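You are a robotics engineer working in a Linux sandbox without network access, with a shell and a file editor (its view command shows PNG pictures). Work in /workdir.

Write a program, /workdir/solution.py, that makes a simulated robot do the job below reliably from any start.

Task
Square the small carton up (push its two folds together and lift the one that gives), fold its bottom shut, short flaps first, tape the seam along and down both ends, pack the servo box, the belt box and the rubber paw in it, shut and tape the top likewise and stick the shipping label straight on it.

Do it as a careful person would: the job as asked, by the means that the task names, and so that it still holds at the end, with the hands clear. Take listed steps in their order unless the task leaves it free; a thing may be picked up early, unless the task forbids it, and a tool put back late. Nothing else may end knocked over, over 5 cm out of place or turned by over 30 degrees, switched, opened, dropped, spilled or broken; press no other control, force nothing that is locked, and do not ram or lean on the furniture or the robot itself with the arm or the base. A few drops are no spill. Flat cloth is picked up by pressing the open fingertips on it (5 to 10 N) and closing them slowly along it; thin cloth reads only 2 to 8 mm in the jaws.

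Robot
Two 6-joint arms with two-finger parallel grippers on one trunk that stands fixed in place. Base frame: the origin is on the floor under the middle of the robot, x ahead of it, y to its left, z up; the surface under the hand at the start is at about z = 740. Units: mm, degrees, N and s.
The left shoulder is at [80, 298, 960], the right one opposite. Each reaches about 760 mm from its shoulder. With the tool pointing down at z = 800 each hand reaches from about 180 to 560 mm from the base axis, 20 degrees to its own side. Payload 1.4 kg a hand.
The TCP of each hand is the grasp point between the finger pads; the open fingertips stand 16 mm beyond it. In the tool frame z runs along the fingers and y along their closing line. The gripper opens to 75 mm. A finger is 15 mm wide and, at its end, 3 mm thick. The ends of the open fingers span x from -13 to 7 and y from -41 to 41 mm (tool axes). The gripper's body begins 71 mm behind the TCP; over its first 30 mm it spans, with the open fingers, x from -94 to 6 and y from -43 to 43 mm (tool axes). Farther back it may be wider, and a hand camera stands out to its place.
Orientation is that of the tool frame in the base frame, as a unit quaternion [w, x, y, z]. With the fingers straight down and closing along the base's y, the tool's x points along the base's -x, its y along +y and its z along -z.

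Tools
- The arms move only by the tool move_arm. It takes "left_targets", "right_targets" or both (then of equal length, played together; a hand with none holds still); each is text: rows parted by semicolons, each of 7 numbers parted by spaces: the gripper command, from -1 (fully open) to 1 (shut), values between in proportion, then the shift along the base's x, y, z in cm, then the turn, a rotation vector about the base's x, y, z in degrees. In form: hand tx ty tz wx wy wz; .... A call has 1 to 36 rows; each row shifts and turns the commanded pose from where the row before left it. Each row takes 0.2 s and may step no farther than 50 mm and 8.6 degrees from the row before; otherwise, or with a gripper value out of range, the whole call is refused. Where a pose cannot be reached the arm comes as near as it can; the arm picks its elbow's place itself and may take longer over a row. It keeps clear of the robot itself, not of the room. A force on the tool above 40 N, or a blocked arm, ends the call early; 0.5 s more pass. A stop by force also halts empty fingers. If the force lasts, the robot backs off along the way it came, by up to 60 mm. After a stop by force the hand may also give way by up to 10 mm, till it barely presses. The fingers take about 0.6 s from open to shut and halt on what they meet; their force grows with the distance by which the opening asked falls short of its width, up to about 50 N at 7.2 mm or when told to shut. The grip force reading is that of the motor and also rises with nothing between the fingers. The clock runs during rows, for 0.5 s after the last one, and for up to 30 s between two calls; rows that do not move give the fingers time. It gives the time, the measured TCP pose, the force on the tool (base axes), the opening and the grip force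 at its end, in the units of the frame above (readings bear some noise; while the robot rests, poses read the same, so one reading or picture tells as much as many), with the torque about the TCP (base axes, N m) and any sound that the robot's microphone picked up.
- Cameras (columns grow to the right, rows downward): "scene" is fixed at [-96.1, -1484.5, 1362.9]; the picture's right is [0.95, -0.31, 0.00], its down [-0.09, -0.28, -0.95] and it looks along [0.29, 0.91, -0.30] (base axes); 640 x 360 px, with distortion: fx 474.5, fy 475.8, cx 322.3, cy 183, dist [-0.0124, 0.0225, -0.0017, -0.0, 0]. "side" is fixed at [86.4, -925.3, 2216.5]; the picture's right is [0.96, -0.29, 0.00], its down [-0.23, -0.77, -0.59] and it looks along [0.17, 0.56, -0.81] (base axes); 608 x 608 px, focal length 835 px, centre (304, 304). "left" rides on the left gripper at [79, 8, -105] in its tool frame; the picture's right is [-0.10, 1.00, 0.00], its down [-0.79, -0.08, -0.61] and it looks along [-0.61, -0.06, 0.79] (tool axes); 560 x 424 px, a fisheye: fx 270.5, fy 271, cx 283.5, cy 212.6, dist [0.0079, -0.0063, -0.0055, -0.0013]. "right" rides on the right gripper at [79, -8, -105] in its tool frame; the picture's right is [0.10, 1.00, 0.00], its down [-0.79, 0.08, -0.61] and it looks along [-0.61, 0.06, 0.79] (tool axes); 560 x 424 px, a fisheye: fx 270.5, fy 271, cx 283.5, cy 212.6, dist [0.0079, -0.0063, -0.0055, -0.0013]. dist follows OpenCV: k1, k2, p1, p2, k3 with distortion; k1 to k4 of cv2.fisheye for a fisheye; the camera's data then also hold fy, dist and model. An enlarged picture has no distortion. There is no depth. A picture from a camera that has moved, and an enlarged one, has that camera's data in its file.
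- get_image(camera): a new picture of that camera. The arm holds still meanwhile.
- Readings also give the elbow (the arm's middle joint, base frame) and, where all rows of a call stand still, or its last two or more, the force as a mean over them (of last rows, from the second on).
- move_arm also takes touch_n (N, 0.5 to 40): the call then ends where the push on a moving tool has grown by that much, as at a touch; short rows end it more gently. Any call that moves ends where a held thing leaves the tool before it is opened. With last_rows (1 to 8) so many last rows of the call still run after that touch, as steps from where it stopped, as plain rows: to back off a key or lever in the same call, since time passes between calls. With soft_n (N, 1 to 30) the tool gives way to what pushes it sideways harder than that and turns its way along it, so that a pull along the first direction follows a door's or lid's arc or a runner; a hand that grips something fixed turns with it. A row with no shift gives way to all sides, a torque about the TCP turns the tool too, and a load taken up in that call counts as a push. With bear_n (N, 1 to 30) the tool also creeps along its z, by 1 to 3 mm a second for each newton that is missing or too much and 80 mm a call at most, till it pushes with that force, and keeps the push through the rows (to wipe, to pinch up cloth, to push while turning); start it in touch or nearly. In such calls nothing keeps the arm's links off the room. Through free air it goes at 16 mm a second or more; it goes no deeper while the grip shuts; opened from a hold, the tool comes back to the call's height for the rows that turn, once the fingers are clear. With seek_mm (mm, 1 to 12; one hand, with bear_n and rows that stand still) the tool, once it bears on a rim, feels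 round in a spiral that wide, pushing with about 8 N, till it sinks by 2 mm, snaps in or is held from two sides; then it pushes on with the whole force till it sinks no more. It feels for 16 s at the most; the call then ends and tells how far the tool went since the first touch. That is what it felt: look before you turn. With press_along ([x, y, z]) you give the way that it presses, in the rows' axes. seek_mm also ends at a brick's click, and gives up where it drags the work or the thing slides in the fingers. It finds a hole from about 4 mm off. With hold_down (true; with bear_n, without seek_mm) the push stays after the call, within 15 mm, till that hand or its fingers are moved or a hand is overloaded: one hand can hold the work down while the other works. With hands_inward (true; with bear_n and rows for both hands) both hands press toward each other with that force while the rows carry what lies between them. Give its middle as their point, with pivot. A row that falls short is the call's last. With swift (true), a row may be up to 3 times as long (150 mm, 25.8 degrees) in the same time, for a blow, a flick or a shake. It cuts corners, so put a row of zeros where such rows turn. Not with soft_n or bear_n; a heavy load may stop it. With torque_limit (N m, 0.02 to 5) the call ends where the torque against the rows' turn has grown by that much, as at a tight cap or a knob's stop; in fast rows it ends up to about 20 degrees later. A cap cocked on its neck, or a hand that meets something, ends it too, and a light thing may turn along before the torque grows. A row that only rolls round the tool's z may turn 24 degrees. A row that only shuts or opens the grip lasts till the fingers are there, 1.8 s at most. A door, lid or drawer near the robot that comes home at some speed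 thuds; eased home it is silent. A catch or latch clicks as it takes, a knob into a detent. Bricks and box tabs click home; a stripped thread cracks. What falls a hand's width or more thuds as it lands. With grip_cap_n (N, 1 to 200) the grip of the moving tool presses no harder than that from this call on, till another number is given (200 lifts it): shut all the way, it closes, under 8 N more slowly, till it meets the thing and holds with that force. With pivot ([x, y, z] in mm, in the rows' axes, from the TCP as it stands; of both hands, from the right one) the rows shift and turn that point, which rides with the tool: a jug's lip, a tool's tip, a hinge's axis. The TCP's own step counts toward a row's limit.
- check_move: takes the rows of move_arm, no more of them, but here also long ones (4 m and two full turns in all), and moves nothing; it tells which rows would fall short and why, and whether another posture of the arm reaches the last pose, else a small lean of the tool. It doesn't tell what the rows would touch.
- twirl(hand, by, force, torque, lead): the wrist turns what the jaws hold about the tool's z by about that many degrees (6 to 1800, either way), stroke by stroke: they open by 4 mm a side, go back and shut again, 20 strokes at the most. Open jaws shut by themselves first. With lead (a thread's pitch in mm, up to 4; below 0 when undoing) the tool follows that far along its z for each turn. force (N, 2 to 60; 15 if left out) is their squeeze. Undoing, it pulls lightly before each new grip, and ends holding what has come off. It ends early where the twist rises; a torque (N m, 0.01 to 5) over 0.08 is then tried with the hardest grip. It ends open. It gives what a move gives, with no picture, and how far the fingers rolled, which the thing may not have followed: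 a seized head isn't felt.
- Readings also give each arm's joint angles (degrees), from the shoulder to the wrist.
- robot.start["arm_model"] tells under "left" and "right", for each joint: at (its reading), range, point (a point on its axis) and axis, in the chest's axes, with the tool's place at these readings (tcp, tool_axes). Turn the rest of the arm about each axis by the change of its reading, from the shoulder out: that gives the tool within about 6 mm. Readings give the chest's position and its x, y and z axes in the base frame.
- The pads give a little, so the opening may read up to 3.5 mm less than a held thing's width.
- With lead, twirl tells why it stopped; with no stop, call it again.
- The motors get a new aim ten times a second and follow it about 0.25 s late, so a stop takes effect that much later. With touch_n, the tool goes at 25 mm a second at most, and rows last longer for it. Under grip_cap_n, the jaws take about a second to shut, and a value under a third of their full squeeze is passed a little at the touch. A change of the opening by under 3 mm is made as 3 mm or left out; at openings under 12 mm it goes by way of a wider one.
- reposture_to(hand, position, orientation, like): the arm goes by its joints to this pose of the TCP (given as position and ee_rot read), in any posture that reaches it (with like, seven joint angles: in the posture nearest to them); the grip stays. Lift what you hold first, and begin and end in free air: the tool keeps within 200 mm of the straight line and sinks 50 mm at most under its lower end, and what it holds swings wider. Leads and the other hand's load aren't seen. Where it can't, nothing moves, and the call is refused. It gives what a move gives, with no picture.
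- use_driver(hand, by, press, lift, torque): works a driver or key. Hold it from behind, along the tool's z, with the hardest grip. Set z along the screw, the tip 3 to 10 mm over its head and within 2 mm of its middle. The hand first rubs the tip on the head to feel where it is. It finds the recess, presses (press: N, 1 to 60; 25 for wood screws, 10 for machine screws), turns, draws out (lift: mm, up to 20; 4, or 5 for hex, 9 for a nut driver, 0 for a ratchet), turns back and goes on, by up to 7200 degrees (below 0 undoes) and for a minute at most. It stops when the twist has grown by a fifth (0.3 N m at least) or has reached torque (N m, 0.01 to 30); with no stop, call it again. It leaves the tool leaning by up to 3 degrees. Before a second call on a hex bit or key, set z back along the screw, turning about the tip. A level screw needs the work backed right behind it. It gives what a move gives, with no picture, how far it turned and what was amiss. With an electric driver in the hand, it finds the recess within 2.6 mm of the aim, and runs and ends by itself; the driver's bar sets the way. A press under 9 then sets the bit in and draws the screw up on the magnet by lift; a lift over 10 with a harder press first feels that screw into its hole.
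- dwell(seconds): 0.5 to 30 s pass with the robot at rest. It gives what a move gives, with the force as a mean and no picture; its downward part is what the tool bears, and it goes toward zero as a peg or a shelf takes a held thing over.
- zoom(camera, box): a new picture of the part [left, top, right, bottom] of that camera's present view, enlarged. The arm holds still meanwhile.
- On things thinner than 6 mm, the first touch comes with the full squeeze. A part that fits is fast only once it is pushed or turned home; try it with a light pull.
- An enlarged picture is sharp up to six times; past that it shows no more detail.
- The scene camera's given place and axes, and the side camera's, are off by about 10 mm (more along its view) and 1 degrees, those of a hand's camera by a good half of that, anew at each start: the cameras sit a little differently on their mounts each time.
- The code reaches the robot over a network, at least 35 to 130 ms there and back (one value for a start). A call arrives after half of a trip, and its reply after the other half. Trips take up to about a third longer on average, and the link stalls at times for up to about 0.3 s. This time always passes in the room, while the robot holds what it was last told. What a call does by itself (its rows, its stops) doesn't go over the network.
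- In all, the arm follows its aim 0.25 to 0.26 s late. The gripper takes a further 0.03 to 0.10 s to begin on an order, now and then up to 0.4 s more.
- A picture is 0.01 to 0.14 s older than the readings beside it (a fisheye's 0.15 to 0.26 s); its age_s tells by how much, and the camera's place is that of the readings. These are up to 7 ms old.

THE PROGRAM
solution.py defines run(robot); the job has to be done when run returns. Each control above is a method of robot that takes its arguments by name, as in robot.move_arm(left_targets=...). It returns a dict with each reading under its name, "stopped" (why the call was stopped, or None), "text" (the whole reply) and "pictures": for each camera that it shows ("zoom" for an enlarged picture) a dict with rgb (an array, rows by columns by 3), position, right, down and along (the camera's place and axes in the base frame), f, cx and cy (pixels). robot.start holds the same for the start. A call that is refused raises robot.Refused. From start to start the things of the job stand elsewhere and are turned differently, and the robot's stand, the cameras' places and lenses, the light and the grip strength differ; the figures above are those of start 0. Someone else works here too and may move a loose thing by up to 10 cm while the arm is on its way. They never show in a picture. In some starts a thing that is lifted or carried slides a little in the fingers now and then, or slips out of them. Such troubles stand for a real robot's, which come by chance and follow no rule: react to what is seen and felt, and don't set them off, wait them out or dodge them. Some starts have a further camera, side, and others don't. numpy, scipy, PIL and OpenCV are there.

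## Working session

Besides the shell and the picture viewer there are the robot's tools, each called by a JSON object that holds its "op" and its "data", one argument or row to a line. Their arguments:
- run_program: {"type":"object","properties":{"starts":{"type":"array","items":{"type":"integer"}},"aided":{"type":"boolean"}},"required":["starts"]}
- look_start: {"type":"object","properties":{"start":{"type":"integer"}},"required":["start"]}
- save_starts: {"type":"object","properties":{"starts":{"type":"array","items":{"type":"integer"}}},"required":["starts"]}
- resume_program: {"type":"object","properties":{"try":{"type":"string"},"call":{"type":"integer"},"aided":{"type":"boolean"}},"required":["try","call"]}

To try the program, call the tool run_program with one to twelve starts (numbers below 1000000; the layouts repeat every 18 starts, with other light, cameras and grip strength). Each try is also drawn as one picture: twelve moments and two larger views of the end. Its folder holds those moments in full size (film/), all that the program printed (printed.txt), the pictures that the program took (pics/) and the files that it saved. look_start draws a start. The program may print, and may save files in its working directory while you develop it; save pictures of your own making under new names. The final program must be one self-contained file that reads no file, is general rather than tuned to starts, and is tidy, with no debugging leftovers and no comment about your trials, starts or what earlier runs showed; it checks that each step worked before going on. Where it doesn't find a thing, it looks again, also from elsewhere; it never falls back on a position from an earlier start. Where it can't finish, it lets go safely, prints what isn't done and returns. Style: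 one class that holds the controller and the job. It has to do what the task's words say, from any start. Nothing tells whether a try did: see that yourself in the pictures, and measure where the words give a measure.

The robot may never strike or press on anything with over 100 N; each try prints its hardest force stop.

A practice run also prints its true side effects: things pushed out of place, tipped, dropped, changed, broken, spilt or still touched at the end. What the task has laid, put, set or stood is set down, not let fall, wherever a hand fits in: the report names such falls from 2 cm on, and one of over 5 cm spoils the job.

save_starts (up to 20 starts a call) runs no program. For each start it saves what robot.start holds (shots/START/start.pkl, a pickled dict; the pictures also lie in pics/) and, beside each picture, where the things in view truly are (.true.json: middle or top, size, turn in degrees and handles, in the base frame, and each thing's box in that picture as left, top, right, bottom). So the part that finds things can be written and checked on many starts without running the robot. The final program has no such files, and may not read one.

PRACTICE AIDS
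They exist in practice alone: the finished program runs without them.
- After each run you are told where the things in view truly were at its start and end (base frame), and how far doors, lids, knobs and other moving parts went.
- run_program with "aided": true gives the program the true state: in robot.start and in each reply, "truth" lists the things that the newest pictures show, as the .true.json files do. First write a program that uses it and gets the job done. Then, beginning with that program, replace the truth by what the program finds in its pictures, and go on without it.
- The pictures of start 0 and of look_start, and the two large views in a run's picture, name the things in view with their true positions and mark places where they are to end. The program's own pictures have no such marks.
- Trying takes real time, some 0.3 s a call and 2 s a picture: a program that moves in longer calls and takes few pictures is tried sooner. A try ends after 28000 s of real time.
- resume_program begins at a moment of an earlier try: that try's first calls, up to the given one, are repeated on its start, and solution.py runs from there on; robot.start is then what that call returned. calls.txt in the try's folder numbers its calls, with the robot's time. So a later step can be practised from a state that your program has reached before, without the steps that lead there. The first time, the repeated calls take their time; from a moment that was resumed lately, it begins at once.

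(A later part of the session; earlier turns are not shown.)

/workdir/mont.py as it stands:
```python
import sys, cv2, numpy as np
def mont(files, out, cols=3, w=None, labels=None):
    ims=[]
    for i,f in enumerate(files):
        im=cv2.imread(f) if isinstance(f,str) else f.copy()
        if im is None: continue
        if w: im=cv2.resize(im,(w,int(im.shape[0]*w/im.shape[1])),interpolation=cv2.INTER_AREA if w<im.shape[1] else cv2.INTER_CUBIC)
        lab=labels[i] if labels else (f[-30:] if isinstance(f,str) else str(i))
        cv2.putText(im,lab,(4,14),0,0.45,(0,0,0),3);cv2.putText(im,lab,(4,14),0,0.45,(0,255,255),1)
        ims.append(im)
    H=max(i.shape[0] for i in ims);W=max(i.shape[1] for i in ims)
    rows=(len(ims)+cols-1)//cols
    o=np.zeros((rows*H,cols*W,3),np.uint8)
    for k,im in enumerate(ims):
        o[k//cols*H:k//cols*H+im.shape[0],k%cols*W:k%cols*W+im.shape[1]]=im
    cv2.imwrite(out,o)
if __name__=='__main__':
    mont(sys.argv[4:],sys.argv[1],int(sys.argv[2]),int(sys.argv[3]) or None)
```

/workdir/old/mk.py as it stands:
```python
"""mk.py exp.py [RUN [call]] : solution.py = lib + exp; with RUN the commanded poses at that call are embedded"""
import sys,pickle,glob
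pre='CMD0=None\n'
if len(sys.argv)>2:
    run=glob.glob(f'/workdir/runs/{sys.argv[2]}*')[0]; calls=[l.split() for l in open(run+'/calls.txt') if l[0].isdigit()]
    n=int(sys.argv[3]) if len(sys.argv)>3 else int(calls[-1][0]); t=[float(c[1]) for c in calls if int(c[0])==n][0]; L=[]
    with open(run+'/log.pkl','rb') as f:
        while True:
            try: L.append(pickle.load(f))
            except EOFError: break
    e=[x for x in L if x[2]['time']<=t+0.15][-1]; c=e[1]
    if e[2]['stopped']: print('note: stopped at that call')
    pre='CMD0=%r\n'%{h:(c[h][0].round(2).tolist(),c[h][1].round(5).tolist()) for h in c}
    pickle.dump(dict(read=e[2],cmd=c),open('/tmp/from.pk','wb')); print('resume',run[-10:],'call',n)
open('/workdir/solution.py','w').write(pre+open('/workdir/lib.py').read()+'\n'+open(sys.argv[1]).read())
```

```bash
cd /workdir; sed -n 381,720p src/f_job.py
```

```text
    def leave_flaps(self, flaps, angles, radii, rest):
        """Let flaps spring back through the angles, take the hands away, and expect the flaps to rest at `rest`."""
        for angle in angles:
            self.lag = {hand: lag / 2 for hand, lag in self.lag.items()}
            self.drive(gain=0, **self.flap_aims(flaps, angle, radii, sinks=12))
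        self.drive(15, gain=0, **self.flap_aims(flaps, angles[-1], radii, sinks=25, ups=100 - np.array(radii)))
        folds = self.carton.flaps.copy()
        folds[list(flaps)] = rest
        self.carton = self.carton._replace(flaps=folds)

    def spread(self):
        """Bend the long flaps outward, so that the short ones pass between them."""
        self.opening = {hand: SHUT for hand in HANDS}
        self.travel(**self.flap_aims(LONG, 26, 46, sinks=-5, ups=55))
        for angle, push in ((26, 0), (5, 0), (-10, -5), (-20, -6.5), (-28, -6.5)):
            self.bend(LONG, angle, 46, push, -5)
        self.drive(gain=0, **self.flap_aims(LONG, 8, 46, sinks=-5))
        self.drive(15, gain=0, **self.flap_aims(LONG, 8, 46, sinks=-5, ups=60))
        self.carton = self.carton._replace(flaps=np.r_[self.carton.flaps[:2], -5, -5])

    def fold(self, flaps, which):
        """Fold one of two opposite flaps down.

        The carton is too light to stay put meanwhile, so the other hand backs it up: low on the other flap
        while that is still stiff, else on the wall below it.
        """
        def pair(folding, backing):
            return np.roll([folding, backing], which)
        now, other = self.carton.flaps[np.roll(flaps, which)]
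        brace, low = (12, 32) if other < 15 else (0, -12)
        radii, start, push = pair(62, low), pair(now - 22, 0), CREASE_MOMENTS[flaps[which]] / 62
        self.opening = {hand: SHUT for hand in HANDS}
        self.travel(**self.flap_aims(flaps, start, radii, sinks=pair(2, 26), ups=pair(50, 100 - low)))
        self.drive(gain=0.7, **self.flap_aims(flaps, start, radii, sinks=pair(2, 20)))
        self.bend(flaps, pair(now, 0), radii, 1)
        for angle in np.linspace(now, 87, 2 + int(80 - now) // 14)[1:]:
            self.bend(flaps, pair(angle, brace * min(1, 1.6 * cosd(angle))), radii, pair(push, push * cosd(angle)))
        self.wait(3)
        self.leave_flaps(flaps, [pair(angle, 0) for angle in (65, 42)], radii, pair(48, other))

    def overfold(self):
        """Fold both short flaps far into the carton, so that they spring back no farther than to level."""
        start = self.carton.flaps[:2].min()
        self.opening = {hand: SHUT for hand in HANDS}
        self.travel(**self.flap_aims(SHORT, start - 18, 48, ups=50))
        self.drive(gain=0.7, **self.flap_aims(SHORT, start - 18, 48))
        for angle in [*np.linspace(start + 8, 150, 7), 162, 172]:
            self.bend(SHORT, angle, 48, np.interp(angle - start, (0, 40), (1, 6)) * np.interp(angle, (90, 120), (0.9, 0.7)))
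        self.wait(3)
        self.leave_flaps(SHORT, (150, 130, 110, 85, 60), 48, 98)

    def fold_pair(self, flaps):
        for which, flap in enumerate(flaps):
            self.insist(lambda: self.carton.flaps[flap] > 36, lambda: self.fold(flaps, which))

    def fold_short_flaps(self):
        self.spread()
        self.fold_pair(SHORT)
        self.insist(lambda: self.carton.flaps[:2].min() > 88, self.overfold)

    def fold_long_flaps(self):
        self.turn_to(self.bench, WORK_YAW - 2, 8)
        self.fold_pair(LONG)

    # ------------------------------------------------------------------------------------------------------ taping

    def press_shut(self):
        """Press both long flaps down with the left hand's two fingertips, and keep them so."""
        frame, top = square_frame(self.carton), top_of(self.carton)
        R = jaw_axes(way(frame, 0.7, 0, -1), frame.R[:, 1], -frame.R[:, 0])
        self.opening['left'] = OPEN
        self.travel(left=Aim(at(frame, -40, 0, top + 80), R))
        self.settle(left=Aim(at(frame, -40, 0, top + 62), R))
        for height, force, opening in ((47, 0, OPEN), (30, 6, OPEN), (15, 10, 60), (5, 13, 38), (1, 15, 30)):
            self.opening['left'] = opening
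            self.drive(gain=0.4, left=Aim(at(frame, -40, 0, top + height), R, force=-force * Z))
        self.carton = self.carton._replace(flaps=np.full(4, 90.0))

    def holding_aim(self, height, force=0):
        frame = square_frame(self.carton)
        return Aim(at(frame, -60, 55, top_of(self.carton) + height),
                   jaw_axes(way(frame, 0.45, -0.8, -1), frame.R[:, 1], -frame.R[:, 0]), force=-force * Z)

    def hold_flap(self):
        """Hold the carton by pressing the left hand on a flap, clear of the seam."""
        self.opening['left'] = SHUT
        self.drive(15, gain=0, left=self.holding_aim(25))
        for height, force in ((10, 0), (1, 8), (1, 14)):
            self.drive(gain=0.4, left=self.holding_aim(height, force))

    def run_tape(self, held):
        """Roll the tape up the near end wall, along the seam and down the far wall, and cut it. Tells whether all was heard."""
        frame, top = square_frame(self.carton), top_of(self.carton)

        def aim(x, z, lean, press=0, facing=0, drag=0):
            normal = frame.R @ mix(X, Z, facing)
            pose = Pose(at(frame, x, 0, top + z), frame.R @ spin(-Y, lean) @ stack(-Z, X, -Y))
            return self.gun_aim(held, pose, ROLLER, drag * frame.R @ mix(Z, -X, facing) - press * normal, 1, normal * bool(press))

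        def roll(*where, step=5, gain=0.5, **how):
            self.drive(step, 4, gain, gain, right=aim(*where, **how))

        def stick(*where, **how):
            for press in (3, 5, 6, 7):
                roll(*where, press, **how)
                if 'rip' in self.heard:
                    return press + 1
            raise RuntimeError('the tape does not take hold')
        self.travel(right=aim(165, 10, -5))
        held = self.gun_in_hand(held)
        for x, gain in ((145, 0.7), (135, 0.5), (130, 0.3)):
            roll(x, -30, -5, step=10, gain=gain)
        free = self.lag['right'][:3].copy()
        press = stick(120, -30, -5)
        for z in (-21, -14):
            roll(118, z, -5, press, drag=1.5)
        roll(118, -7, -5, 2, gain=0)
        self.lag['right'][:3] = free
        roll(114, 12, -5, gain=0, drag=1)
        roll(96, 12, -5, gain=0.3, facing=90, drag=1)
        roll(94, 7, -5, 9, 90, 1)
        roll(75, 7, -5, 9, 90, 2)
        self.withdraw('left', back=0, up=24)
        self.hold_flap()
        for x, lean in ((50, 8), (22, 20), (-8, 32), (-40, 42), (-70, 50), (-90, 52), (-100, 52)):
            roll(x, 7, lean, 9, 90, 2, step=8)
        self.lag['right'][:3] = free
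        roll(-104, 11, 52, gain=0)
        roll(-130, 11, 52, gain=0.3, facing=90, drag=1)
        for x, z in ((-132, -15), (-128, -17)):
            roll(x, z, 52, gain=0.3, facing=180, drag=1)
        press = stick(-122, -18, 52, facing=180, drag=1)
        for z in (-33, -53):
            roll(-122, z, 52, press, 180, 2)
        for lean in range(47, 20, -5):
            roll(-122, -53, lean, 3, 180)
            if 'snap' in self.heard:
                break
        cut = 'snap' in self.heard
        roll(-142, -50, lean, step=10, gain=0)
        self.withdraw('left', up=60)
        self.travel(left=HOME)
        roll(-150, 45, lean, step=12, gain=0)
        return cut

    def tape(self):
        def once():
            self.turn_to(self.bench, WORK_YAW - 1, 9)
            self.press_shut()
            self.see_carton()
            self.take_gun(TAPE_GRIP)
            self.drive(15, gain=0, right=[self.gun_at(TAPE_GRIP, self.gun, height) for height in (5, 120)])
            cut = self.run_tape(TAPE_GRIP)
            self.bring_gun_back(TAPE_GRIP)
            if not (cut and self.see_tape()):
                raise RuntimeError('the tape does not run from end to end')
        self.insist(lambda: self.carton.taped, once, lambda: self.carton.taped or self.see_carton())

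    # ----------------------------------------------------------------------------------------------------- packing

    def item_aim(self, frame, berth, height, tilt=0):
        """The aim that holds a thing `height` above where it would lie in this frame."""
        return Aim(at(frame, berth.offset, 0, 24 + height),
                   frame.R @ spin(X, tilt) @ spin(Y, berth.lean) @ axes(-Z, X), ZERO)

    def berth_way(self, berth):
        """Aims that lead from above the carton down between its flaps to a berth."""
        frame = square_frame(self.carton)
        return [self.item_aim(Pose(at(frame, berth.x, share * berth.y, BOARD - TABLE), frame.R), berth, height, share * berth.tilt)
                for height, share in ((200, 0.3), (128, 0.4), (78, 0.7), (38, 1), (0, 1))]

    def take_item(self, thing):
        """Grip a thing across its width, after a last look from close by. Returns the frame in which it lay."""
        berth, expected = BERTHS[thing.name], self.sights[thing.name]

        def turned_like(yaw):
            sight = self.sights[thing.name]
            return Pose(sight.p, spin(Z, yaw + (thing is not PAW) * wrap(yaw_of(sight) - yaw, 180)))

        def margin(frame):
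            return min(inverse('left', self.item_aim(frame, berth, height))[1] for height in (0, 110))
        frame = max(map(turned_like, range(0, 360, 20)), key=margin)
        self.opening['left'] = min(expected.size[1] + 26, OPEN)
        self.travel(left=self.item_aim(frame, berth, 110))
        self.settle(4, turn_gain=0.7, left=self.item_aim(frame, berth, 90))
        if not self.spot(self.picture('left'), thing, BOARD, expected.p, 25):
            raise RuntimeError(f'the {thing.name} is no longer where it was')
        frame = turned_like(yaw_of(frame))
        self.settle(turn_gain=0.7, left=self.item_aim(frame, berth, 42))
        self.settle(step=10, left=self.item_aim(frame, berth, 0))
        if abs(self.grip('left', SHUT, grip_cap_n=22) + 1.5 - expected.size[1]) > 6:
            raise RuntimeError(f'the {thing.name} is not in the jaws')
        spheres = local(self.item_aim(frame, berth, 0), at(frame, vec(-1, 0, 1) * (expected.size[0] / 2 - 20), 0, 16))
        self.carries('left', np.c_[spheres, np.full(3, 28)],
                     lambda: self.set_down([self.item_aim(frame, berth, height) for height in (110, 40, 0)]))
        self.drive(12, gain=0, left=[self.item_aim(frame, berth, height) for height in (10, 110)])

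    def set_down(self, aims):
        """Lower what the left hand holds through these aims, let go of it at the last, and come up the same way."""
        self.travel(left=aims[0])
        self.settle(3, turn_gain=0.7, left=aims[0])
        for aim in aims[1:-1]:
            self.drive(gain=0.7, left=aim)
        self.drive(8, gain=0, left=aims[-1])
        self.carries('left', ())
        self.grip('left', self.width('left') + 13, grip_cap_n=200)
        self.drive(gain=0, left=aims[-2::-1])

    def is_packed(self, thing):
        return (np.abs(local(square_frame(self.carton), self.sights[thing.name].p)[:2]) < (LENGTH / 2, WIDTH / 2)).all()

    def pack(self, thing):
        def put_in():
            berth, frame = BERTHS[thing.name], square_frame(self.carton)
            self.take_item(thing)
            self.set_down(self.berth_way(berth))
            self.sights[thing.name] = Sight(at(frame, berth.x, berth.y, 0), frame.R, thing.size)

        def look():
            self.see_thing(thing, BOARD, [vec(390, 250), vec(*self.carton[:2]), vec(420, 120), vec(430, 360), vec(340, 200)])
        self.travel(right=HOME)
        look()
        self.insist(lambda: self.is_packed(thing), put_in, look, tries=5)

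    def pack_all(self):
        for thing in (SERVO, BELT, PAW):
            self.pack(thing)
            self.see_carton()

    # --------------------------------------------------------------------------------------------------- the label

    def label_aim(self, frame, x, z, pitch=30):
        return Aim(at(frame, x, 0, z), frame.R @ axes(mix(X, -Z, pitch), Y))

    def label_place(self):
        frame = square_frame(self.carton)
        return Pose(at(frame, 0, LABEL_Y, top_of(self.carton)), frame.R)

    def take_label(self):
        """Pinch the end of the label that stands out over the feeder, and peel the label off."""
        frame = self.sights[LABEL.name]
        self.opening['left'] = 30
        self.travel(left=self.label_aim(frame, -110, 85, 35))
        self.drive(15, gain=0.7, turn_gain=0.7, left=self.label_aim(frame, -88, 8))
        self.settle(1.5, turn_gain=0.7, left=self.label_aim(frame, -80, 0))
        self.drive(8, left=self.label_aim(frame, -60, 0))
        self.settle(1.5, 8, 0.7, left=self.label_aim(frame, -43, 0))
        if self.grip('left', SHUT) < 0.2:
            raise RuntimeError('the label is not in the jaws')
        hanging = self.label_aim(frame, 0, 0)
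        spheres = local(hanging, at(frame, *vec([25, -18, -12], [25, 18, -12], [62, -18, -46], [62, 18, -46]).T)) + TIP
        self.carries('left', np.c_[spheres, np.full(4, 26)], self.lay_label)
        self.drive(6, gain=0, left=[self.label_aim(frame, x, z) for x, z in ((-53, 15), (-93, 45), (-133, 95))])

    def lay_label(self):
        """Lay the label down from its hanging end on, press it on with the right hand, and rub it down."""
        place = self.label_place()
        R = axes(way(place, -0.3, 0.45, -1), -place.R[:, 0])

        def finger(x, y, z, force=0):
            return Aim(at(place, x, y, z), R, force=-force * Z)
        self.opening['right'] = SHUT
        self.travel(left=self.label_aim(place, -17, 105), right=finger(100, -20, 75))
        self.settle(1.5, turn_gain=0.8, left=self.label_aim(place, -17, 85))
        self.drive(8, turn_gain=0.5, left=self.label_aim(place, -17, 70))
        for angle in (36, 28, 18, 10, 4):
            self.drive(6, gain=0.4, left=self.label_aim(place, 57 - 99.5 * cosd(angle), 99.5 * sind(angle), min(30, 20 + angle / 2)))
        for x, z, force in ((25, 25, 0), (18, 8, 0), (18, 0, 6)):
            self.drive(gain=0.4 * (force == 0), right=finger(x, 0, z, force))
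        self.carries('left', ())
        self.sights[LABEL.name] = Sight(*place, LABEL.size)
        self.grip('left', 11)
        self.drive(6, gain=0, left=[self.label_aim(place, x, z, 22) for x, z in ((-62, 12), (-92, 37), (-110, 90))])
        self.travel(left=self.holding_aim(60))
        self.hold_flap()
        self.drive(12, gain=0, right=[finger(x, y, 0, 5) for x, y in
                                      ((-50, 0), (50, 0), (50, 27), (-50, 27), (-50, -27), (50, -27))])
        self.withdraw(*HANDS, back=0, up=70)

    def stick_label(self):
        def is_on():
            return norm(self.sights[LABEL.name].p - self.label_place().p) < 45

        def look():
            self.see_carton()
            place = self.label_place().p
            if not (is_on() and any(self.spot(self.look('left', place, bearing, 75, 300), LABEL, place[2], place, 80)
                                    for bearing in (130, 200, 70))):
                self.see_thing(LABEL, FEEDER, places)
        places = [vec(560, 240), vec(600, 320), vec(540, 160)]
        self.turn_to(self.bench, WORK_YAW - 6, 10)
        self.see_thing(LABEL, FEEDER, places)
        self.see_thing(LABEL, FEEDER, places)
        self.insist(is_on, lambda: (self.take_label(), self.lay_label()), look)
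        skew = wrap(yaw_of(self.sights[LABEL.name]) - yaw_of(self.label_place()), 180)
        if abs(skew) > 6:
            raise RuntimeError(f'it sticks {abs(skew):.0f} degrees askew')

    # ----------------------------------------------------------------------------------------------------- the job

    def steps(self):
        def shut(end):
            return [(f'turn the carton to shut its {end}', lambda: self.turn_to(self.bench, WORK_YAW, 6)),
                    (f'fold the short flaps of the {end}', self.fold_short_flaps),
                    (f'fold the long flaps of the {end}', self.fold_long_flaps),
                    (f'tape the {end}', self.tape)]
        return [('survey the table', self.survey), ('lay the tape gun ready', self.park_gun),
                ('lay the flat carton out', self.lay_out), ('square the carton up', self.square_up),
                ('stand it on its top', self.stand_up), *shut('bottom'),
                ('tip the carton over', lambda: self.insist(lambda: self.carton.lying, self.tip_over)),
                ('stand it on its bottom', self.stand_up), ('turn it for packing', lambda: self.turn_to(self.dock, PACK_YAW, 5)),
                ('pack the servo box, the belt box and the rubber paw', self.pack_all), *shut('top'),
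                ('put the tape gun back', self.return_gun), ('stick the label on', self.stick_label)]

    def work(self):
        steps = self.steps()
        for number, (name, step) in enumerate(steps):
            try:
                step()
            except (RuntimeError, self.robot.Refused) as trouble:
                print(f'Could not {name}: {trouble}. Not done: {"; ".join(name for name, _ in steps[number:])}.')
                self.let_go()
                return
        print('The carton is packed, taped and labelled.')


def run(robot):
    Packer(robot).work()
```

```bash
cd /workdir; cat mk.py dev.py devx.py; cat t3.py; cat c.py; ls runs | tail -8
```

```text
"""mk.py [final] [to=N] [from=RUN:STEP] [x=extra.py] [key=value] : builds solution.py"""
import sys,glob,base64,zlib,pickle,os
src=''.join(open(f).read() for f in sorted(glob.glob('/workdir/src/*.py')))
if 'final' not in sys.argv:
    O=dict(a.split('=',1) for a in sys.argv[1:] if '=' in a); O={k:int(v) if v.isdigit() else v for k,v in O.items()}
    if 'from' in O:
        r,k=O['from'].split(':'); run=glob.glob(f'/workdir/runs/{r}*')[0]; b=open(f'{run}/state_{k}.pk','rb').read(); O['state']=base64.b64encode(zlib.compress(b)).decode()
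        print('resume',os.path.basename(run),'call',pickle.loads(b)['_n'],'t',pickle.loads(b)['reading']['time'])
    src+=f'\n\nOPT = {O!r}\n'+open('/workdir/dev.py').read()+open('/workdir/devx.py').read()+(open('/workdir/'+O['x']).read() if 'x' in O else '')
    src+='''
def run(robot):
    d = Dev(robot)
    try: d.work()
    finally: d.index = getattr(d, 'end', 0); d.save('end'); note('end call', d.robot.n, 't', d.reading['time'], 'cpu', round(time.process_time()))
'''
open('/workdir/solution.py','w').write(src); compile(src,'solution.py','exec')


# ======================= development wrapper (never part of the final program) =======================
import base64, pickle, time, traceback, zlib
np.set_printoptions(precision=1, suppress=True, linewidth=200)
def enc(o):
    if isinstance(o, tuple) and hasattr(o, '_fields'): return {'__nt': type(o).__name__, 'v': [enc(x) for x in o]}
    if isinstance(o, SimpleNamespace): return {'__ns': enc(vars(o))}
    if isinstance(o, dict): return {k: enc(v) for k, v in o.items()}
    if isinstance(o, (list, tuple)): return type(o)(enc(x) for x in o)
    return o
def dec(o):
    if isinstance(o, dict):
        if '__nt' in o: return globals()[o['__nt']](*[dec(x) for x in o['v']])
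        if '__ns' in o: return SimpleNamespace(**dec(o['__ns']))
        return {k: dec(v) for k, v in o.items()}
    if isinstance(o, (list, tuple)): return type(o)(dec(x) for x in o)
    return o
def dump(name, o):
    with open(name, 'ab') as f: pickle.dump(enc(o), f)
class Proxy:
    def __init__(s, robot): s.r = robot; s.start = robot.start; s.Refused = robot.Refused; s.n = 0; s.truth = {}; s.fresh = []; s.up(robot.start); s.tag = ''
    def up(s, r):
        if r.get('truth') is not None:
            s.fresh = r['truth']
            for t in r['truth']: s.truth[t['name'].replace('small carton ', '')] = t
    def __getattr__(s, name):
        def call(**k):
            r = getattr(s.r, name)(**k); s.n += 1; s.up(r); s.last = r
            dump('calls.pk', dict(n=s.n, name=name, tag=s.tag, args=k, reply={a: b for a, b in r.items() if a not in ('pictures', 'truth')}))
            return r
        return call
def note(*a):
    with open('notes.txt', 'a') as f: print(*a, file=f)
class Base(Packer):
    def __init__(s, robot):
        robot = Proxy(robot)
        if 'right_position' not in robot.start: robot.start = robot.r.dwell(seconds=0.5); extra = 1
        else: extra = 0
        super().__init__(robot); s.index = 0
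        if OPT.get('state'):
            st = dec(pickle.loads(zlib.decompress(base64.b64decode(OPT['state'])))); robot.n = st.pop('_n') + extra; robot.truth = st.pop('_truth'); s.__dict__.update(st); s.held = {}; vars(s).pop('put_back', 0)
    def save(s, name):
        st = {k: v for k, v in vars(s).items() if k not in ('robot', 'views', 'points', 'held')}; st['reading'] = {k: v for k, v in s.reading.items() if k not in ('pictures', 'truth')}
        st['_n'] = s.robot.n; st['_truth'] = s.robot.truth; dump(f'state_{name}.pk', st)
    def picture(s, hand, **k):
        v = super().picture(hand, **k)
        dump('views.pk', dict(n=s.robot.n, tag=s.robot.tag, view={k: x for k, x in vars(v).items() if k not in ('rgb', 'tint')} | {'clear': cv2.imencode('.png', v.clear)[1]}, truth=s.robot.fresh, carton=s.carton)); v.n = s.robot.n
        return v
    def shot(s, name, target=None, w=100, cam='scene'):
        """a debugging picture from a fixed camera"""
        if OPT.get('dry'): return
        if 'fixed' not in vars(s): s.fixed = {}
        if cam not in s.fixed: s.fixed[cam] = {k: v for k, v in s.robot.get_image(camera=cam)['pictures'][cam].items() if k != 'rgb'}
        c = s.fixed[cam]; d = (vec(420, -70, 850) if target is None else target) - c['position']; W, H = (640, 360) if cam == 'scene' else (608, 608)
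        u = vec(d @ c['right'], d @ c['down']) / (d @ c['along']) * c['f'] + (c['cx'], c['cy']); w = min(W / 2, w * c['f'] / (d @ c['along']) * 3.3); b = np.r_[u - (w, w * H / W), u + (w, w * H / W)]
        b[[0, 2]] += max(0, -b[0]) - max(0, b[2] - W); b[[1, 3]] += max(0, -b[1]) - max(0, b[3] - H)
        cv2.imwrite(f'{s.robot.n:03d}_{name}.jpg', s.robot.zoom(camera=cam, box=[int(x) for x in np.clip(b, 0, [W, H, W, H])])['pictures']['zoom']['rgb'][:, :, ::-1]); note(s.robot.n, name, s.true_line())
    def true_line(s):
        T = s.robot.truth; g = lambda k: round(T[k]['now']) if k in T else '?'; c = T.get('small carton', {})
        return f"wall {g('left wall')} " + ' '.join(e[0] + ' ' + ' '.join(str(g(f'{w} {e} flap')) for w in ('left', 'right', 'front', 'back')) for e in ('bottom', 'top')) + f" {c.get('centre')} {c.get('yaw')} {c.get('tilt')}"
    def steps(s):
        def wrapped(i, name, step):
            def go():
                s.robot.tag = name; s.index = i; s.save(str(i)); note(f'== {i} {name} call {s.robot.n} t {s.reading["time"]} cpu {time.process_time():.0f}')
                try: return step()
                except BaseException: note(traceback.format_exc()); raise
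            return go
        L = [(n, wrapped(i, n, f)) for i, (n, f) in enumerate(super().steps())]
        s.end = min(len(L), OPT.get('to', 99) + 1)
        return L[s.index:s.end]
def true_numbers(T, c):
    """the carton's numbers from truth, for the posture that c claims"""
    t = T['small carton']; g = lambda k: T[k]['now'] if k in T else np.nan
    a = next((v for v in (g('left wall'), g('right wall'), 180 - g('back wall')) if not np.isnan(v)), 90); F = on_table(*t['centre'][:2], t['yaw'])
    if not c.shut: p = at(F, 76 * cosd(a), 0 if c.lying else 76.75 * sind(a), 0); fl = [g(f'{w} bottom flap') for w in ('left', 'right', 'front', 'back')]
    else: a = 180 - a; p = at(F, -76 * cosd(a), 0 if c.lying else -76.75 * sind(a), 0); fl = [g(f'{w} top flap') for w in ('left', 'right', 'back', 'front')]
    return np.r_[p[:2], t['yaw'], a, fl]
def fmt(a): return ' '.join(f'{x:.0f}' for x in a)
class Dev(Base):
    def calibrate(s, views):
        points = super().calibrate(views); dump('survey.pk', dict(errors=s.errors, points=points, poses=[(v.n, v.p, v.R) for v in views])); return points
    def take_stock(s, *a):
        super().take_stock(*a); note('bench', s.bench, 'gun', s.gun, 'carton', fmt(s.carton[:3]))
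    def fit_carton(s, views, *a, **k):
        before = s.carton; t = time.process_time(); score = super().fit_carton(views, *a, **k); n = carton_numbers(s.carton)
        dump('fits.pk', dict(views=[v.n for v in views], before=before, after=s.carton, score=score, truth=dict(s.robot.truth), tag=s.robot.tag, wood=s.wood))
        tr = f' true {fmt(true_numbers(s.robot.truth, s.carton))} z {s.robot.truth["small carton"]["centre"][2]:.0f}' if 'small carton' in s.robot.truth else ''
        note(s.robot.n, f'  carton {score:.2f} guess {fmt(carton_numbers(before))} fit {fmt(n)}{tr} {time.process_time() - t:.1f}s'); return score
    def fit_gun(s, views, *a):
        ok = super().fit_gun(views, *a); t = s.robot.truth.get('red tape gun'); note(s.robot.n, '  gun', ok, fmt(s.gun), t and (t['centre'], t['yaw'], t['tilt'])); return ok
    def gun_in_hand(s, held):
        h = super().gun_in_hand(held); note(s.robot.n, '  in hand', h.p - held.p, rotvec(h.R @ held.R.T), h is held); return h
    def drive(s, *a, **k):
        try: m = super().drive(*a, **k)
        except BaseException as e:
            with open('moves.txt', 'a') as f: print(s.robot.n, 'FAILED', e, file=f)
            raise
        with open('moves.txt', 'a') as f:
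            fr = sys._getframe(1); fr = fr.f_back if fr.f_code.co_name in ('settle', 'roll', 'swing') else fr
            print(s.robot.n, fr.f_code.co_name, *[f"| {h[0]} at {fmt(at(s.pose(h), *(k[h][-1] if isinstance(k[h], list) else k[h]).tip))} miss {fmt(m[h])} lag {fmt(s.lag[h])} F {fmt(s.reading[h + '_wrist_force'])} w {s.width(h):.1f}" for h in m], s.heard, file=f)
        return m
    def steps(s):
        def shown(i, name, step):
            def go():
                try: step()
                finally:
                    if OPT.get('shots', 1): s.shot(f's{s.index}')
            return go
        return [(n, shown(i, n, f)) for i, (n, f) in enumerate(super().steps())]
import sys
_Dev = Dev
class Dev(_Dev):
    def spot(s, view, thing, base, near, within):
        ok = super().spot(view, thing, base, near, within); t = s.robot.truth.get(thing.name.replace('label', 'shipping label')); g = s.sights.get(thing.name)
        note(s.robot.n, '  spot', thing.name, ok, ok and f'{fmt(g.p)} {yaw_of(g):.1f} {g.size}', t and (t['centre'], t['yaw'], t['tilt'])); return ok
    def see_tape(s):
        ok = super().see_tape(); note(s.robot.n, '  tape seen', ok); return ok
    def let_go(s):
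        note(s.robot.n, '  TROUBLE', str(sys.exc_info()[1])[:150], [f.name for f in traceback.extract_tb(sys.exc_info()[2]) if f.name not in ('go', 'drive', 'play', '<lambda>', 'insist')][-3:]); super().let_go()
exec(open('t2.py').read().split("if __name__")[0])
ims=[]
want=[(a.split(':')[0],int(a.split(':')[1])) for a in sys.argv[1:]]
for r,f,views in cases(sorted({w[0] for w in want})):
    if (r,f['views'][-1]) in want:
        c=f['after']; S=carton_shape(c)(carton_numbers(c))
        for v in views: ims.append(cv2.resize(crop(v,draw(v,S),S),(600,600)))
while len(ims)%2: ims.append(0*ims[0])
cv2.imwrite('v/a.png',np.vstack([np.hstack(ims[i:i+2]) for i in range(0,len(ims),2)]))
"""c.py RUN [N..] : remarks in the replies of calls"""
exec(open('/workdir/off.py').read())
for d in sorted(glob.glob(f'/workdir/runs/{sys.argv[1]}*')):
  for c in loadall(d+'/calls.pk'):
    r=c['reply']; L=[l for l in r.get('text','').split('\n') if l and not l.startswith(('left_','right_','time','chest','heard')) and 'joints allow' not in l]
    if c['name'] in ('move_arm','dwell') and (str(c['n']) in sys.argv[2:] or L and len(sys.argv)==2): print(os.path.basename(d)[:3],c['n'],c['tag'][:14],' / '.join(L)[:200],*[f"{h[0]} {r[h+'_position']} q {fmt(r[h+'_joint angles'])}" for h in HANDS if len(sys.argv)>2])
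061_start2
062_start2
063_start2
064_start2
065_start2
066_start2
067_start0
067_start5
```

```bash
cd /workdir; cat runs/067_start0/notes.txt | cut -c1-190 | head -130; cat t2.py; cat off.py
```

```text
== 0 survey the table call 0 t 0.0 cpu 0
bench [415. -75.] gun [ 394.6 -520.3   -2.6] carton 421 -142 -84
42   gun True 396 -504 9 ([402.0, -502.0, 769.0], 8.0, 0)
46   carton 0.27 guess 421 -142 -84 2 0 0 0 0 fit 417 -142 -84 2 0 0 0 0 true 427 -147 -84 2 0 -0 0 0 z 742 0.4s
48 s0 wall 2 b 0 0 0 0 t 0 0 0 0 [419.0, -71.0, 742.0] -84.0 0
== 1 lay the tape gun ready call 48 t 130.8 cpu 19
50   gun True 396 -503 9 ([402.0, -502.0, 769.0], 8.0, 0)
62   gun True 471 -547 39 ([474.0, -549.0, 769.0], 39.0, 0)
63 s1 wall 2 b 0 0 0 0 t 0 0 0 0 [419.0, -71.0, 742.0] -84.0 0
== 2 lay the flat carton out call 63 t 158.4 cpu 19
73   carton 0.28 guess 430 -120 -78 2 0 0 0 0 fit 437 -128 -79 2 0 0 0 0 true 445 -133 -79 2 0 0 0 0 z 742 0.5s
74 s2 wall 2 b 0 0 0 0 t 0 0 0 0 [431.0, -58.0, 742.0] -79.0 0
== 3 square the carton up call 74 t 182.4 cpu 20
91   carton 0.28 guess 434 -114 -79 35 0 0 0 0 fit 445 -116 -79 27 -2 1 -3 -2 true 451 -117 -80 29 0 0 -0 0 z 743 0.3s
99   carton 0.31 guess 422 -57 -79 88 0 0 0 0 fit 431 -46 -79 89 -2 -1 -3 0 true 439 -51 -79 89 0 0 -0 0 z 742 0.4s
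100 s3 wall 89 b 0 0 0 0 t 1 0 0 0 [439.0, -50.0, 742.0] -79.0 0
== 4 stand it on its top call 100 t 235.3 cpu 21
116   carton 0.29 guess 410 -70 -48 89 -2 -1 -3 0 fit 409 -71 -48 89 -0 -1 -5 1 true 418 -74 -48 89 0 0 0 0 z 742 0.5s
130   carton 0.27 guess 407 -87 -150 89 -0 -1 -5 1 fit 392 -75 -143 81 -1 1 1 0 true 401 -77 -143 82 0 -0 0 1 z 864 2.3s
131 s4 wall 82 b 0 0 0 1 t 1 0 1 0 [364.0, -10.0, 864.0] -143.0 90
== 5 turn the carton to shut its bottom call 131 t 295.4 cpu 25
145   carton 0.27 guess 415 -75 -35 81 -1 1 1 0 fit 413 -82 -39 85 0 0 1 0 true 421 -84 -39 84 0 1 0 1 z 864 2.3s
146 s5 wall 84 b 0 1 0 1 t 1 0 2 1 [367.0, -139.0, 864.0] -39.0 90
== 6 fold the short flaps of the bottom call 146 t 325.1 cpu 27
179   carton 0.28 guess 413 -82 -39 85 48 0 -5 -5 fit 412 -85 -49 94 50 -0 -7 -2 true 420 -87 -49 93 47 2 -7 -2 z 864 2.4s
199   carton 0.29 guess 412 -85 -49 94 50 48 -7 -2 fit 404 -84 -53 92 49 47 -7 -2 true 412 -87 -53 92 47 47 -7 -2 z 864 2.4s
223   carton 0.30 guess 404 -84 -53 92 98 98 -7 -2 fit 401 -88 -54 90 100 100 -7 -2 true 407 -90 -54 90 99 98 -7 -1 z 864 2.4s
224 s6 wall 90 b 99 98 -7 -1 t 1 0 2 0 [345.0, -135.0, 864.0] -54.0 90
== 7 fold the long flaps of the bottom call 224 t 481.1 cpu 35
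240   carton 0.31 guess 415 -75 -41 90 100 100 -7 -2 fit 414 -76 -40 88 99 101 -7 -3 true 421 -77 -40 87 99 98 -7 -1 z 864 2.2s
260   carton 0.33 guess 414 -76 -40 88 99 101 -7 48 fit 410 -80 -40 88 98 99 -1 49 true 419 -83 -40 87 99 98 -3 50 z 864 2.1s
278   carton 0.35 guess 410 -80 -40 88 98 99 48 49 fit 409 -74 -39 87 98 100 51 49 true 417 -78 -39 87 99 98 51 50 z 864 2.1s
279 s7 wall 87 b 99 98 51 50 t 1 0 0 2 [366.0, -135.0, 864.0] -39.0 90
== 8 tape the bottom call 279 t 592.2 cpu 42
290   carton 0.39 guess 409 -74 -39 87 90 90 90 90 fit 407 -71 -38 87 93 94 91 91 true 416 -77 -39 87 99 98 90 90 z 864 1.5s
292   gun True 473 -548 39 ([474.0, -549.0, 769.0], 39.0, 0)
305   in hand [-15.5   0.   23.8] [ 0.  -7.3  0. ] False
352   TROUBLE a move ended early: stopped in row 1 (right hand): the force on the tool passed its limit at 40 N (the readings are from after the stop); the commande ['bring_gun_back', 'lay_g
359   carton 0.30 guess 407 -71 -38 87 93 94 91 91 fit 407 -64 -38 87 97 95 90 99 true 415 -69 -38 87 98 98 90 90 z 864 4.0s
371   carton 0.31 guess 407 -64 -38 87 90 90 90 90 fit 425 -66 -39 85 89 89 91 72 true 431 -68 -39 87 98 98 90 90 z 864 1.5s
373   gun True 479 -551 39 ([479.0, -553.0, 769.0], 39.0, 0)
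381   in hand [ 0.5  0.  -6.6] [ 0.  -2.2  0. ] False
430   carton 0.24 guess 425 -66 -39 85 90 90 90 90 fit 424 -55 -37 87 90 90 90 90 true 432 -60 -38 88 98 98 90 90 z 864 0.3s
430   tape seen True
431 s8 wall 88 b 98 98 90 90 t 1 0 0 2 [382.0, -118.0, 864.0] -38.0 90
== 9 tip the carton over call 431 t 890.5 cpu 51
448   carton 0.26 guess 415 -75 -43 87 90 90 90 90 fit 413 -74 -44 88 90 90 90 90 true 421 -76 -44 88 98 97 90 90 z 864 0.3s
468   carton 0.29 guess 463 -38 -45 90 0 0 0 0 fit 467 -36 -46 92 0 -1 -4 1 true 475 -39 -46 92 1 -0 1 -0 z 895 0.3s
469 s9 wall 88 b 97 96 90 90 t 1 0 0 1 [473.0, -37.0, 895.0] -46.0 180
== 10 stand it on its bottom call 469 t 965.6 cpu 52
483   carton 0.29 guess 407 -87 -132 92 0 -1 -4 1 fit 400 -88 -133 92 -1 1 2 -0 true 409 -90 -133 92 1 0 1 0 z 790 2.1s
484 s10 wall 88 b 96 95 90 90 t 1 0 0 1 [467.0, -140.0, 790.0] -133.0 90
== 11 turn it for packing call 484 t 994.6 cpu 55
496   carton 0.30 guess 385 -50 -133 92 -1 1 2 -0 fit 385 -55 -133 92 -0 1 2 -0 true 393 -58 -133 92 1 0 1 0 z 790 2.1s
497 s11 wall 88 b 95 95 90 90 t 1 0 0 1 [451.0, -108.0, 790.0] -133.0 90
== 12 pack the servo box, the belt box and the rubber paw call 497 t 1015.5 cpu 57
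500   spot servo box True 382 241 748 -66.0 (62, 44, 32) ([389.0, 236.0, 764.0], 114.0, 0)
504   spot servo box True 381 241 748 -66.0 (62, 44, 32) ([389.0, 236.0, 764.0], 114.0, 0)
519   spot servo box True 351 -47 748 51.0 (62, 44, 32) ([358.0, -52.0, 762.0], -131.0, 5)
523   carton 0.31 guess 385 -55 -133 92 -0 1 2 -0 fit 381 -48 -131 92 -0 1 2 -2 true 391 -52 -132 92 1 0 1 -1 z 790 2.1s
526   spot belt box True 283 258 748 -69.0 (90, 40, 26) ([294.0, 255.0, 761.0], 109.0, 0)
530   spot belt box True 286 260 748 -72.0 (90, 40, 26) ([294.0, 255.0, 761.0], 109.0, 0)
544   spot belt box True 410 -73 748 51.0 (90, 40, 26) ([417.0, -76.0, 760.0], -132.0, 0)
548   carton 0.29 guess 381 -48 -131 92 -0 1 2 -2 fit 382 -48 -131 92 -1 2 2 -1 true 392 -52 -132 92 1 0 1 -0 z 790 2.1s
551   spot rubber paw True 338 337 748 57.0 (44, 44, 33) ([350.0, 333.0, 764.0], -69.0, 0)
554   spot rubber paw True 342 338 748 -39.0 (44, 44, 33) ([350.0, 333.0, 764.0], -69.0, 0)
569   spot rubber paw True 381 -2 748 -30.0 (44, 44, 33) ([389.0, -6.0, 764.0], 41.0, 11)
573   carton 0.29 guess 382 -48 -131 92 -1 2 2 -1 fit 379 -45 -131 92 -0 1 2 -2 true 388 -49 -131 92 1 0 1 -1 z 790 2.1s
574 s12 wall 88 b 90 90 90 90 t 1 0 -1 1 [448.0, -97.0, 790.0] -131.0 90
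== 13 turn the carton to shut its top call 574 t 1181.5 cpu 65
590   carton 0.26 guess 415 -75 -40 92 -0 1 2 -2 fit 415 -73 -41 93 1 -1 2 -2 true 424 -74 -41 92 1 -0 1 -1 z 790 2.2s
591 s13 wall 88 b 90 90 90 90 t 1 0 -1 1 [472.0, -14.0, 790.0] -41.0 90
== 14 fold the short flaps of the top call 591 t 1208.8 cpu 67
620   carton 0.29 guess 415 -73 -41 93 48 -1 -5 -5 fit 412 -76 -47 93 53 1 -8 -5 true 420 -79 -47 92 52 2 -8 -4 z 790 2.2s
640   carton 0.31 guess 412 -76 -47 93 53 48 -8 -5 fit 406 -78 -50 93 53 49 -7 -5 true 414 -81 -50 92 52 50 -8 -4 z 790 2.1s
663   carton 0.35 guess 406 -78 -50 93 98 98 -7 -5 fit 404 -78 -50 93 100 99 -7 -5 true 414 -81 -50 92 100 97 -8 -4 z 790 2.1s
664 s14 wall 88 b 90 90 90 90 t 100 97 -4 -8 [471.0, -29.0, 790.0] -50.0 90
== 15 fold the long flaps of the top call 664 t 1348.5 cpu 74
685   carton 0.34 guess 404 -78 -50 93 100 99 -7 48 fit 398 -83 -49 92 100 100 3 48 true 406 -86 -49 92 99 97 2 50 z 790 2.1s
704   carton 0.32 guess 398 -83 -49 92 100 100 48 48 fit 397 -85 -48 92 100 100 49 49 true 405 -89 -48 92 99 97 50 49 z 790 2.1s
705 s15 wall 88 b 90 90 90 90 t 99 97 49 50 [460.0, -35.0, 790.0] -48.0 90
== 16 tape the top call 705 t 1421.7 cpu 79
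715   carton 0.38 guess 397 -85 -48 92 90 90 90 90 fit 398 -85 -48 93 91 88 89 90 true 406 -88 -48 92 99 97 90 90 z 790 1.6s
717   gun True 480 -548 39 ([481.0, -549.0, 769.0], 39.0, 0)
726   TROUBLE a move ended early: the right hand has lost what it held ['once']
733   carton 0.36 guess 398 -85 -48 93 91 88 89 90 fit 395 -81 -47 92 92 98 54 53 true 403 -86 -48 92 99 97 53 53 z 790 4.0s
744   carton 0.41 guess 395 -81 -47 92 90 90 90 90 fit 396 -82 -48 92 89 90 91 92 true 404 -86 -48 92 99 97 90 90 z 790 1.5s
746   gun True 472 -571 40 ([473.0, -572.0, 769.0], 39.0, 0)
748   gun True 471 -570 38 ([473.0, -572.0, 769.0], 39.0, 0)
750   gun True 473 -569 40 ([473.0, -572.0, 769.0], 39.0, 0)
759   in hand [ 0.2  0.  -3.1] [ 0.  -3.1  0. ] False
811   carton 0.23 guess 396 -82 -48 92 90 90 90 90 fit 396 -73 -46 92 90 90 90 90 true 404 -78 -47 92 99 97 90 90 z 790 0.3s
811   tape seen True
812 s16 wall 88 b 90 90 90 90 t 99 97 90 90 [458.0, -23.0, 790.0] -47.0 90
== 17 put the tape gun back call 812 t 1618.6 cpu 87
815   gun True 475 -569 40 ([480.0, -568.0, 769.0], 39.0, 0)
830   gun True 391 -505 9 ([396.0, -505.0, 769.0], 9.0, 0)
831 s17 wall 88 b 90 90 90 90 t 99 97 90 90 [458.0, -23.0, 790.0] -47.0 90
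== 18 stick the label on call 831 t 1655.5 cpu 88
833   spot label True 533 212 815 -7.5 (114, 76, 0) ([541.0, 209.0, 815.0], -98.0, 0)
835   spot label True 533 210 815 -8.0 (114, 76, 0) ([541.0, 209.0, 815.0], -98.0, 0)
876   carton 0.23 guess 396 -73 -46 92 90 90 90 90 fit 401 -63 -41 87 90 90 90 90 true 401 -77 -48 92 99 97 90 90 z 790 3.0s
878   spot label True 376 -92 841 -47.5 (114, 76, 0) ([384.0, -96.0, 840.0], -137.0, 0)
879 s18 wall 88 b 90 90 90 90 t 99 97 90 90 [456.0, -23.0, 790.0] -48.0 90
end call 879 t 1755.0 cpu 91
exec(open('off.py').read())
from concurrent.futures import ProcessPoolExecutor
def cases(runs):
    for r in runs:
        V={v.n:v for v in load_views(r)}
        for f in loadall(rundir(r)+'/fits.pk'):
            if not f['before'].lying and all(n in V for n in f['views']): yield r,f,[V[n] for n in f['views']]
if __name__=='__main__':
  P=blank()
  for r,f,views in cases(sys.argv[1:]):
    if f['score']<0.12 or len(views)<2: continue
    c=f['after']; tr=true_numbers(f['truth'],c); shape=carton_shape(c); g=carton_numbers(c); maps=blurred_edges(views,1.5); t=time.time()
    A=np.arange(-28,113,4); out=[]
    for k in range(4):
        E=[]
        for a in A:
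            h=g.copy(); h[4+k]=a; s,n=edge_score(views,maps,shape,h); E.append((s(h[None])[0],n))
        E=np.array(E); out.append(' '.join(f"{A[(E[:,1]*(E[:,0]-b)).argmax()]:3d}" for b in (0.04,0.08,0.12)))
    print(r,f['views'],f"{f['score']:.2f} true {fmt(tr[4:])} fit {fmt(g[4:])} | "+' | '.join(out),f'{time.time()-t:.1f}')
"""offline helpers: exec(open('off.py').read())"""
import glob,pickle,json,time,sys,os
SRC=''.join(open(f).read() for f in sorted(glob.glob('/workdir/src/*.py'))); OPT={'dry':1}
exec(compile(SRC,'src','exec')); exec(open('/workdir/dev.py').read()); exec(open('/workdir/devx.py').read())
from mont import mont
def loadall(f):
    L=[]
    with open(f,'rb') as h:
        while True:
            try: L.append(dec(pickle.load(h)))
            except EOFError: return L
def rundir(r): return sorted(glob.glob(f'/workdir/runs/{r}*'))[-1]
def load_views(r,rgb=True):
    d=rundir(r); out=[]; cal={}
    if os.path.exists(d+'/survey.pk'): cal={n:(p,R) for n,p,R in loadall(d+'/survey.pk')[0]['poses']}
    for o in loadall(d+'/views.pk'):
        v=SimpleNamespace(**o['view']); v.n=o['n']; v.tag=o['tag']; v.guess=o['carton']; v.truth={t['name'].replace('small carton ',''):t for t in o['truth']}; v.run=os.path.basename(d)
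        v.file=d+'/pics/'+PICS(d)[len(out)]
        if rgb: v.rgb=cv2.imread(v.file)[:,:,::-1].copy(); v.clear=cv2.imdecode(v.clear,0); v.tint=tint_of(v.rgb)
        if v.n in cal: v.p,v.R=cal[v.n]
        out.append(v)
    return out
_P={}
def PICS(d):
    if d not in _P: _P[d]=sorted((f for f in os.listdir(d+'/pics') if f.endswith(('left.png','right.png')) and not f.startswith('000')),key=lambda f:int(f.split('_')[0]))
    return _P[d]
def truths(views):
    T={}
    for v in views: T.update(v.truth)
    return T
def masked(v):
    im=v.rgb[:,:,::-1].copy(); cv2.drawContours(im,cv2.findContours(v.clear,cv2.RETR_LIST,cv2.CHAIN_APPROX_SIMPLE)[0],-1,(255,0,255),1); return im
def draw(v,solids,im=None,c=(0,255,0),k=2):
    if im is None: im=cv2.resize(v.rgb[:,:,::-1],None,fx=k,fy=k,interpolation=cv2.INTER_CUBIC)
    parts,places,_=outline(solids); P=spots(solids,parts,places); P=P[unhidden(solids,P,v.p)]
    for u in project(v,P): cv2.circle(im,tuple(np.round((u+0.5)*k-0.5).astype(int).tolist()),1,c,-1)
    return im
def crop(v,im,solids,k=2,m=40):
    u=project(v,solids.centres)*k; c=(u.min(0)+u.max(0))/2; w=np.ptp(u,axis=0).max()/2+m*k
    return cv2.getRectSubPix(im,(int(2*w),int(2*w)),(float(c[0]),float(c[1])))
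def blank():
    P=Packer.__new__(Packer); P.random=np.random.default_rng(0); P.wood={}; return P
```

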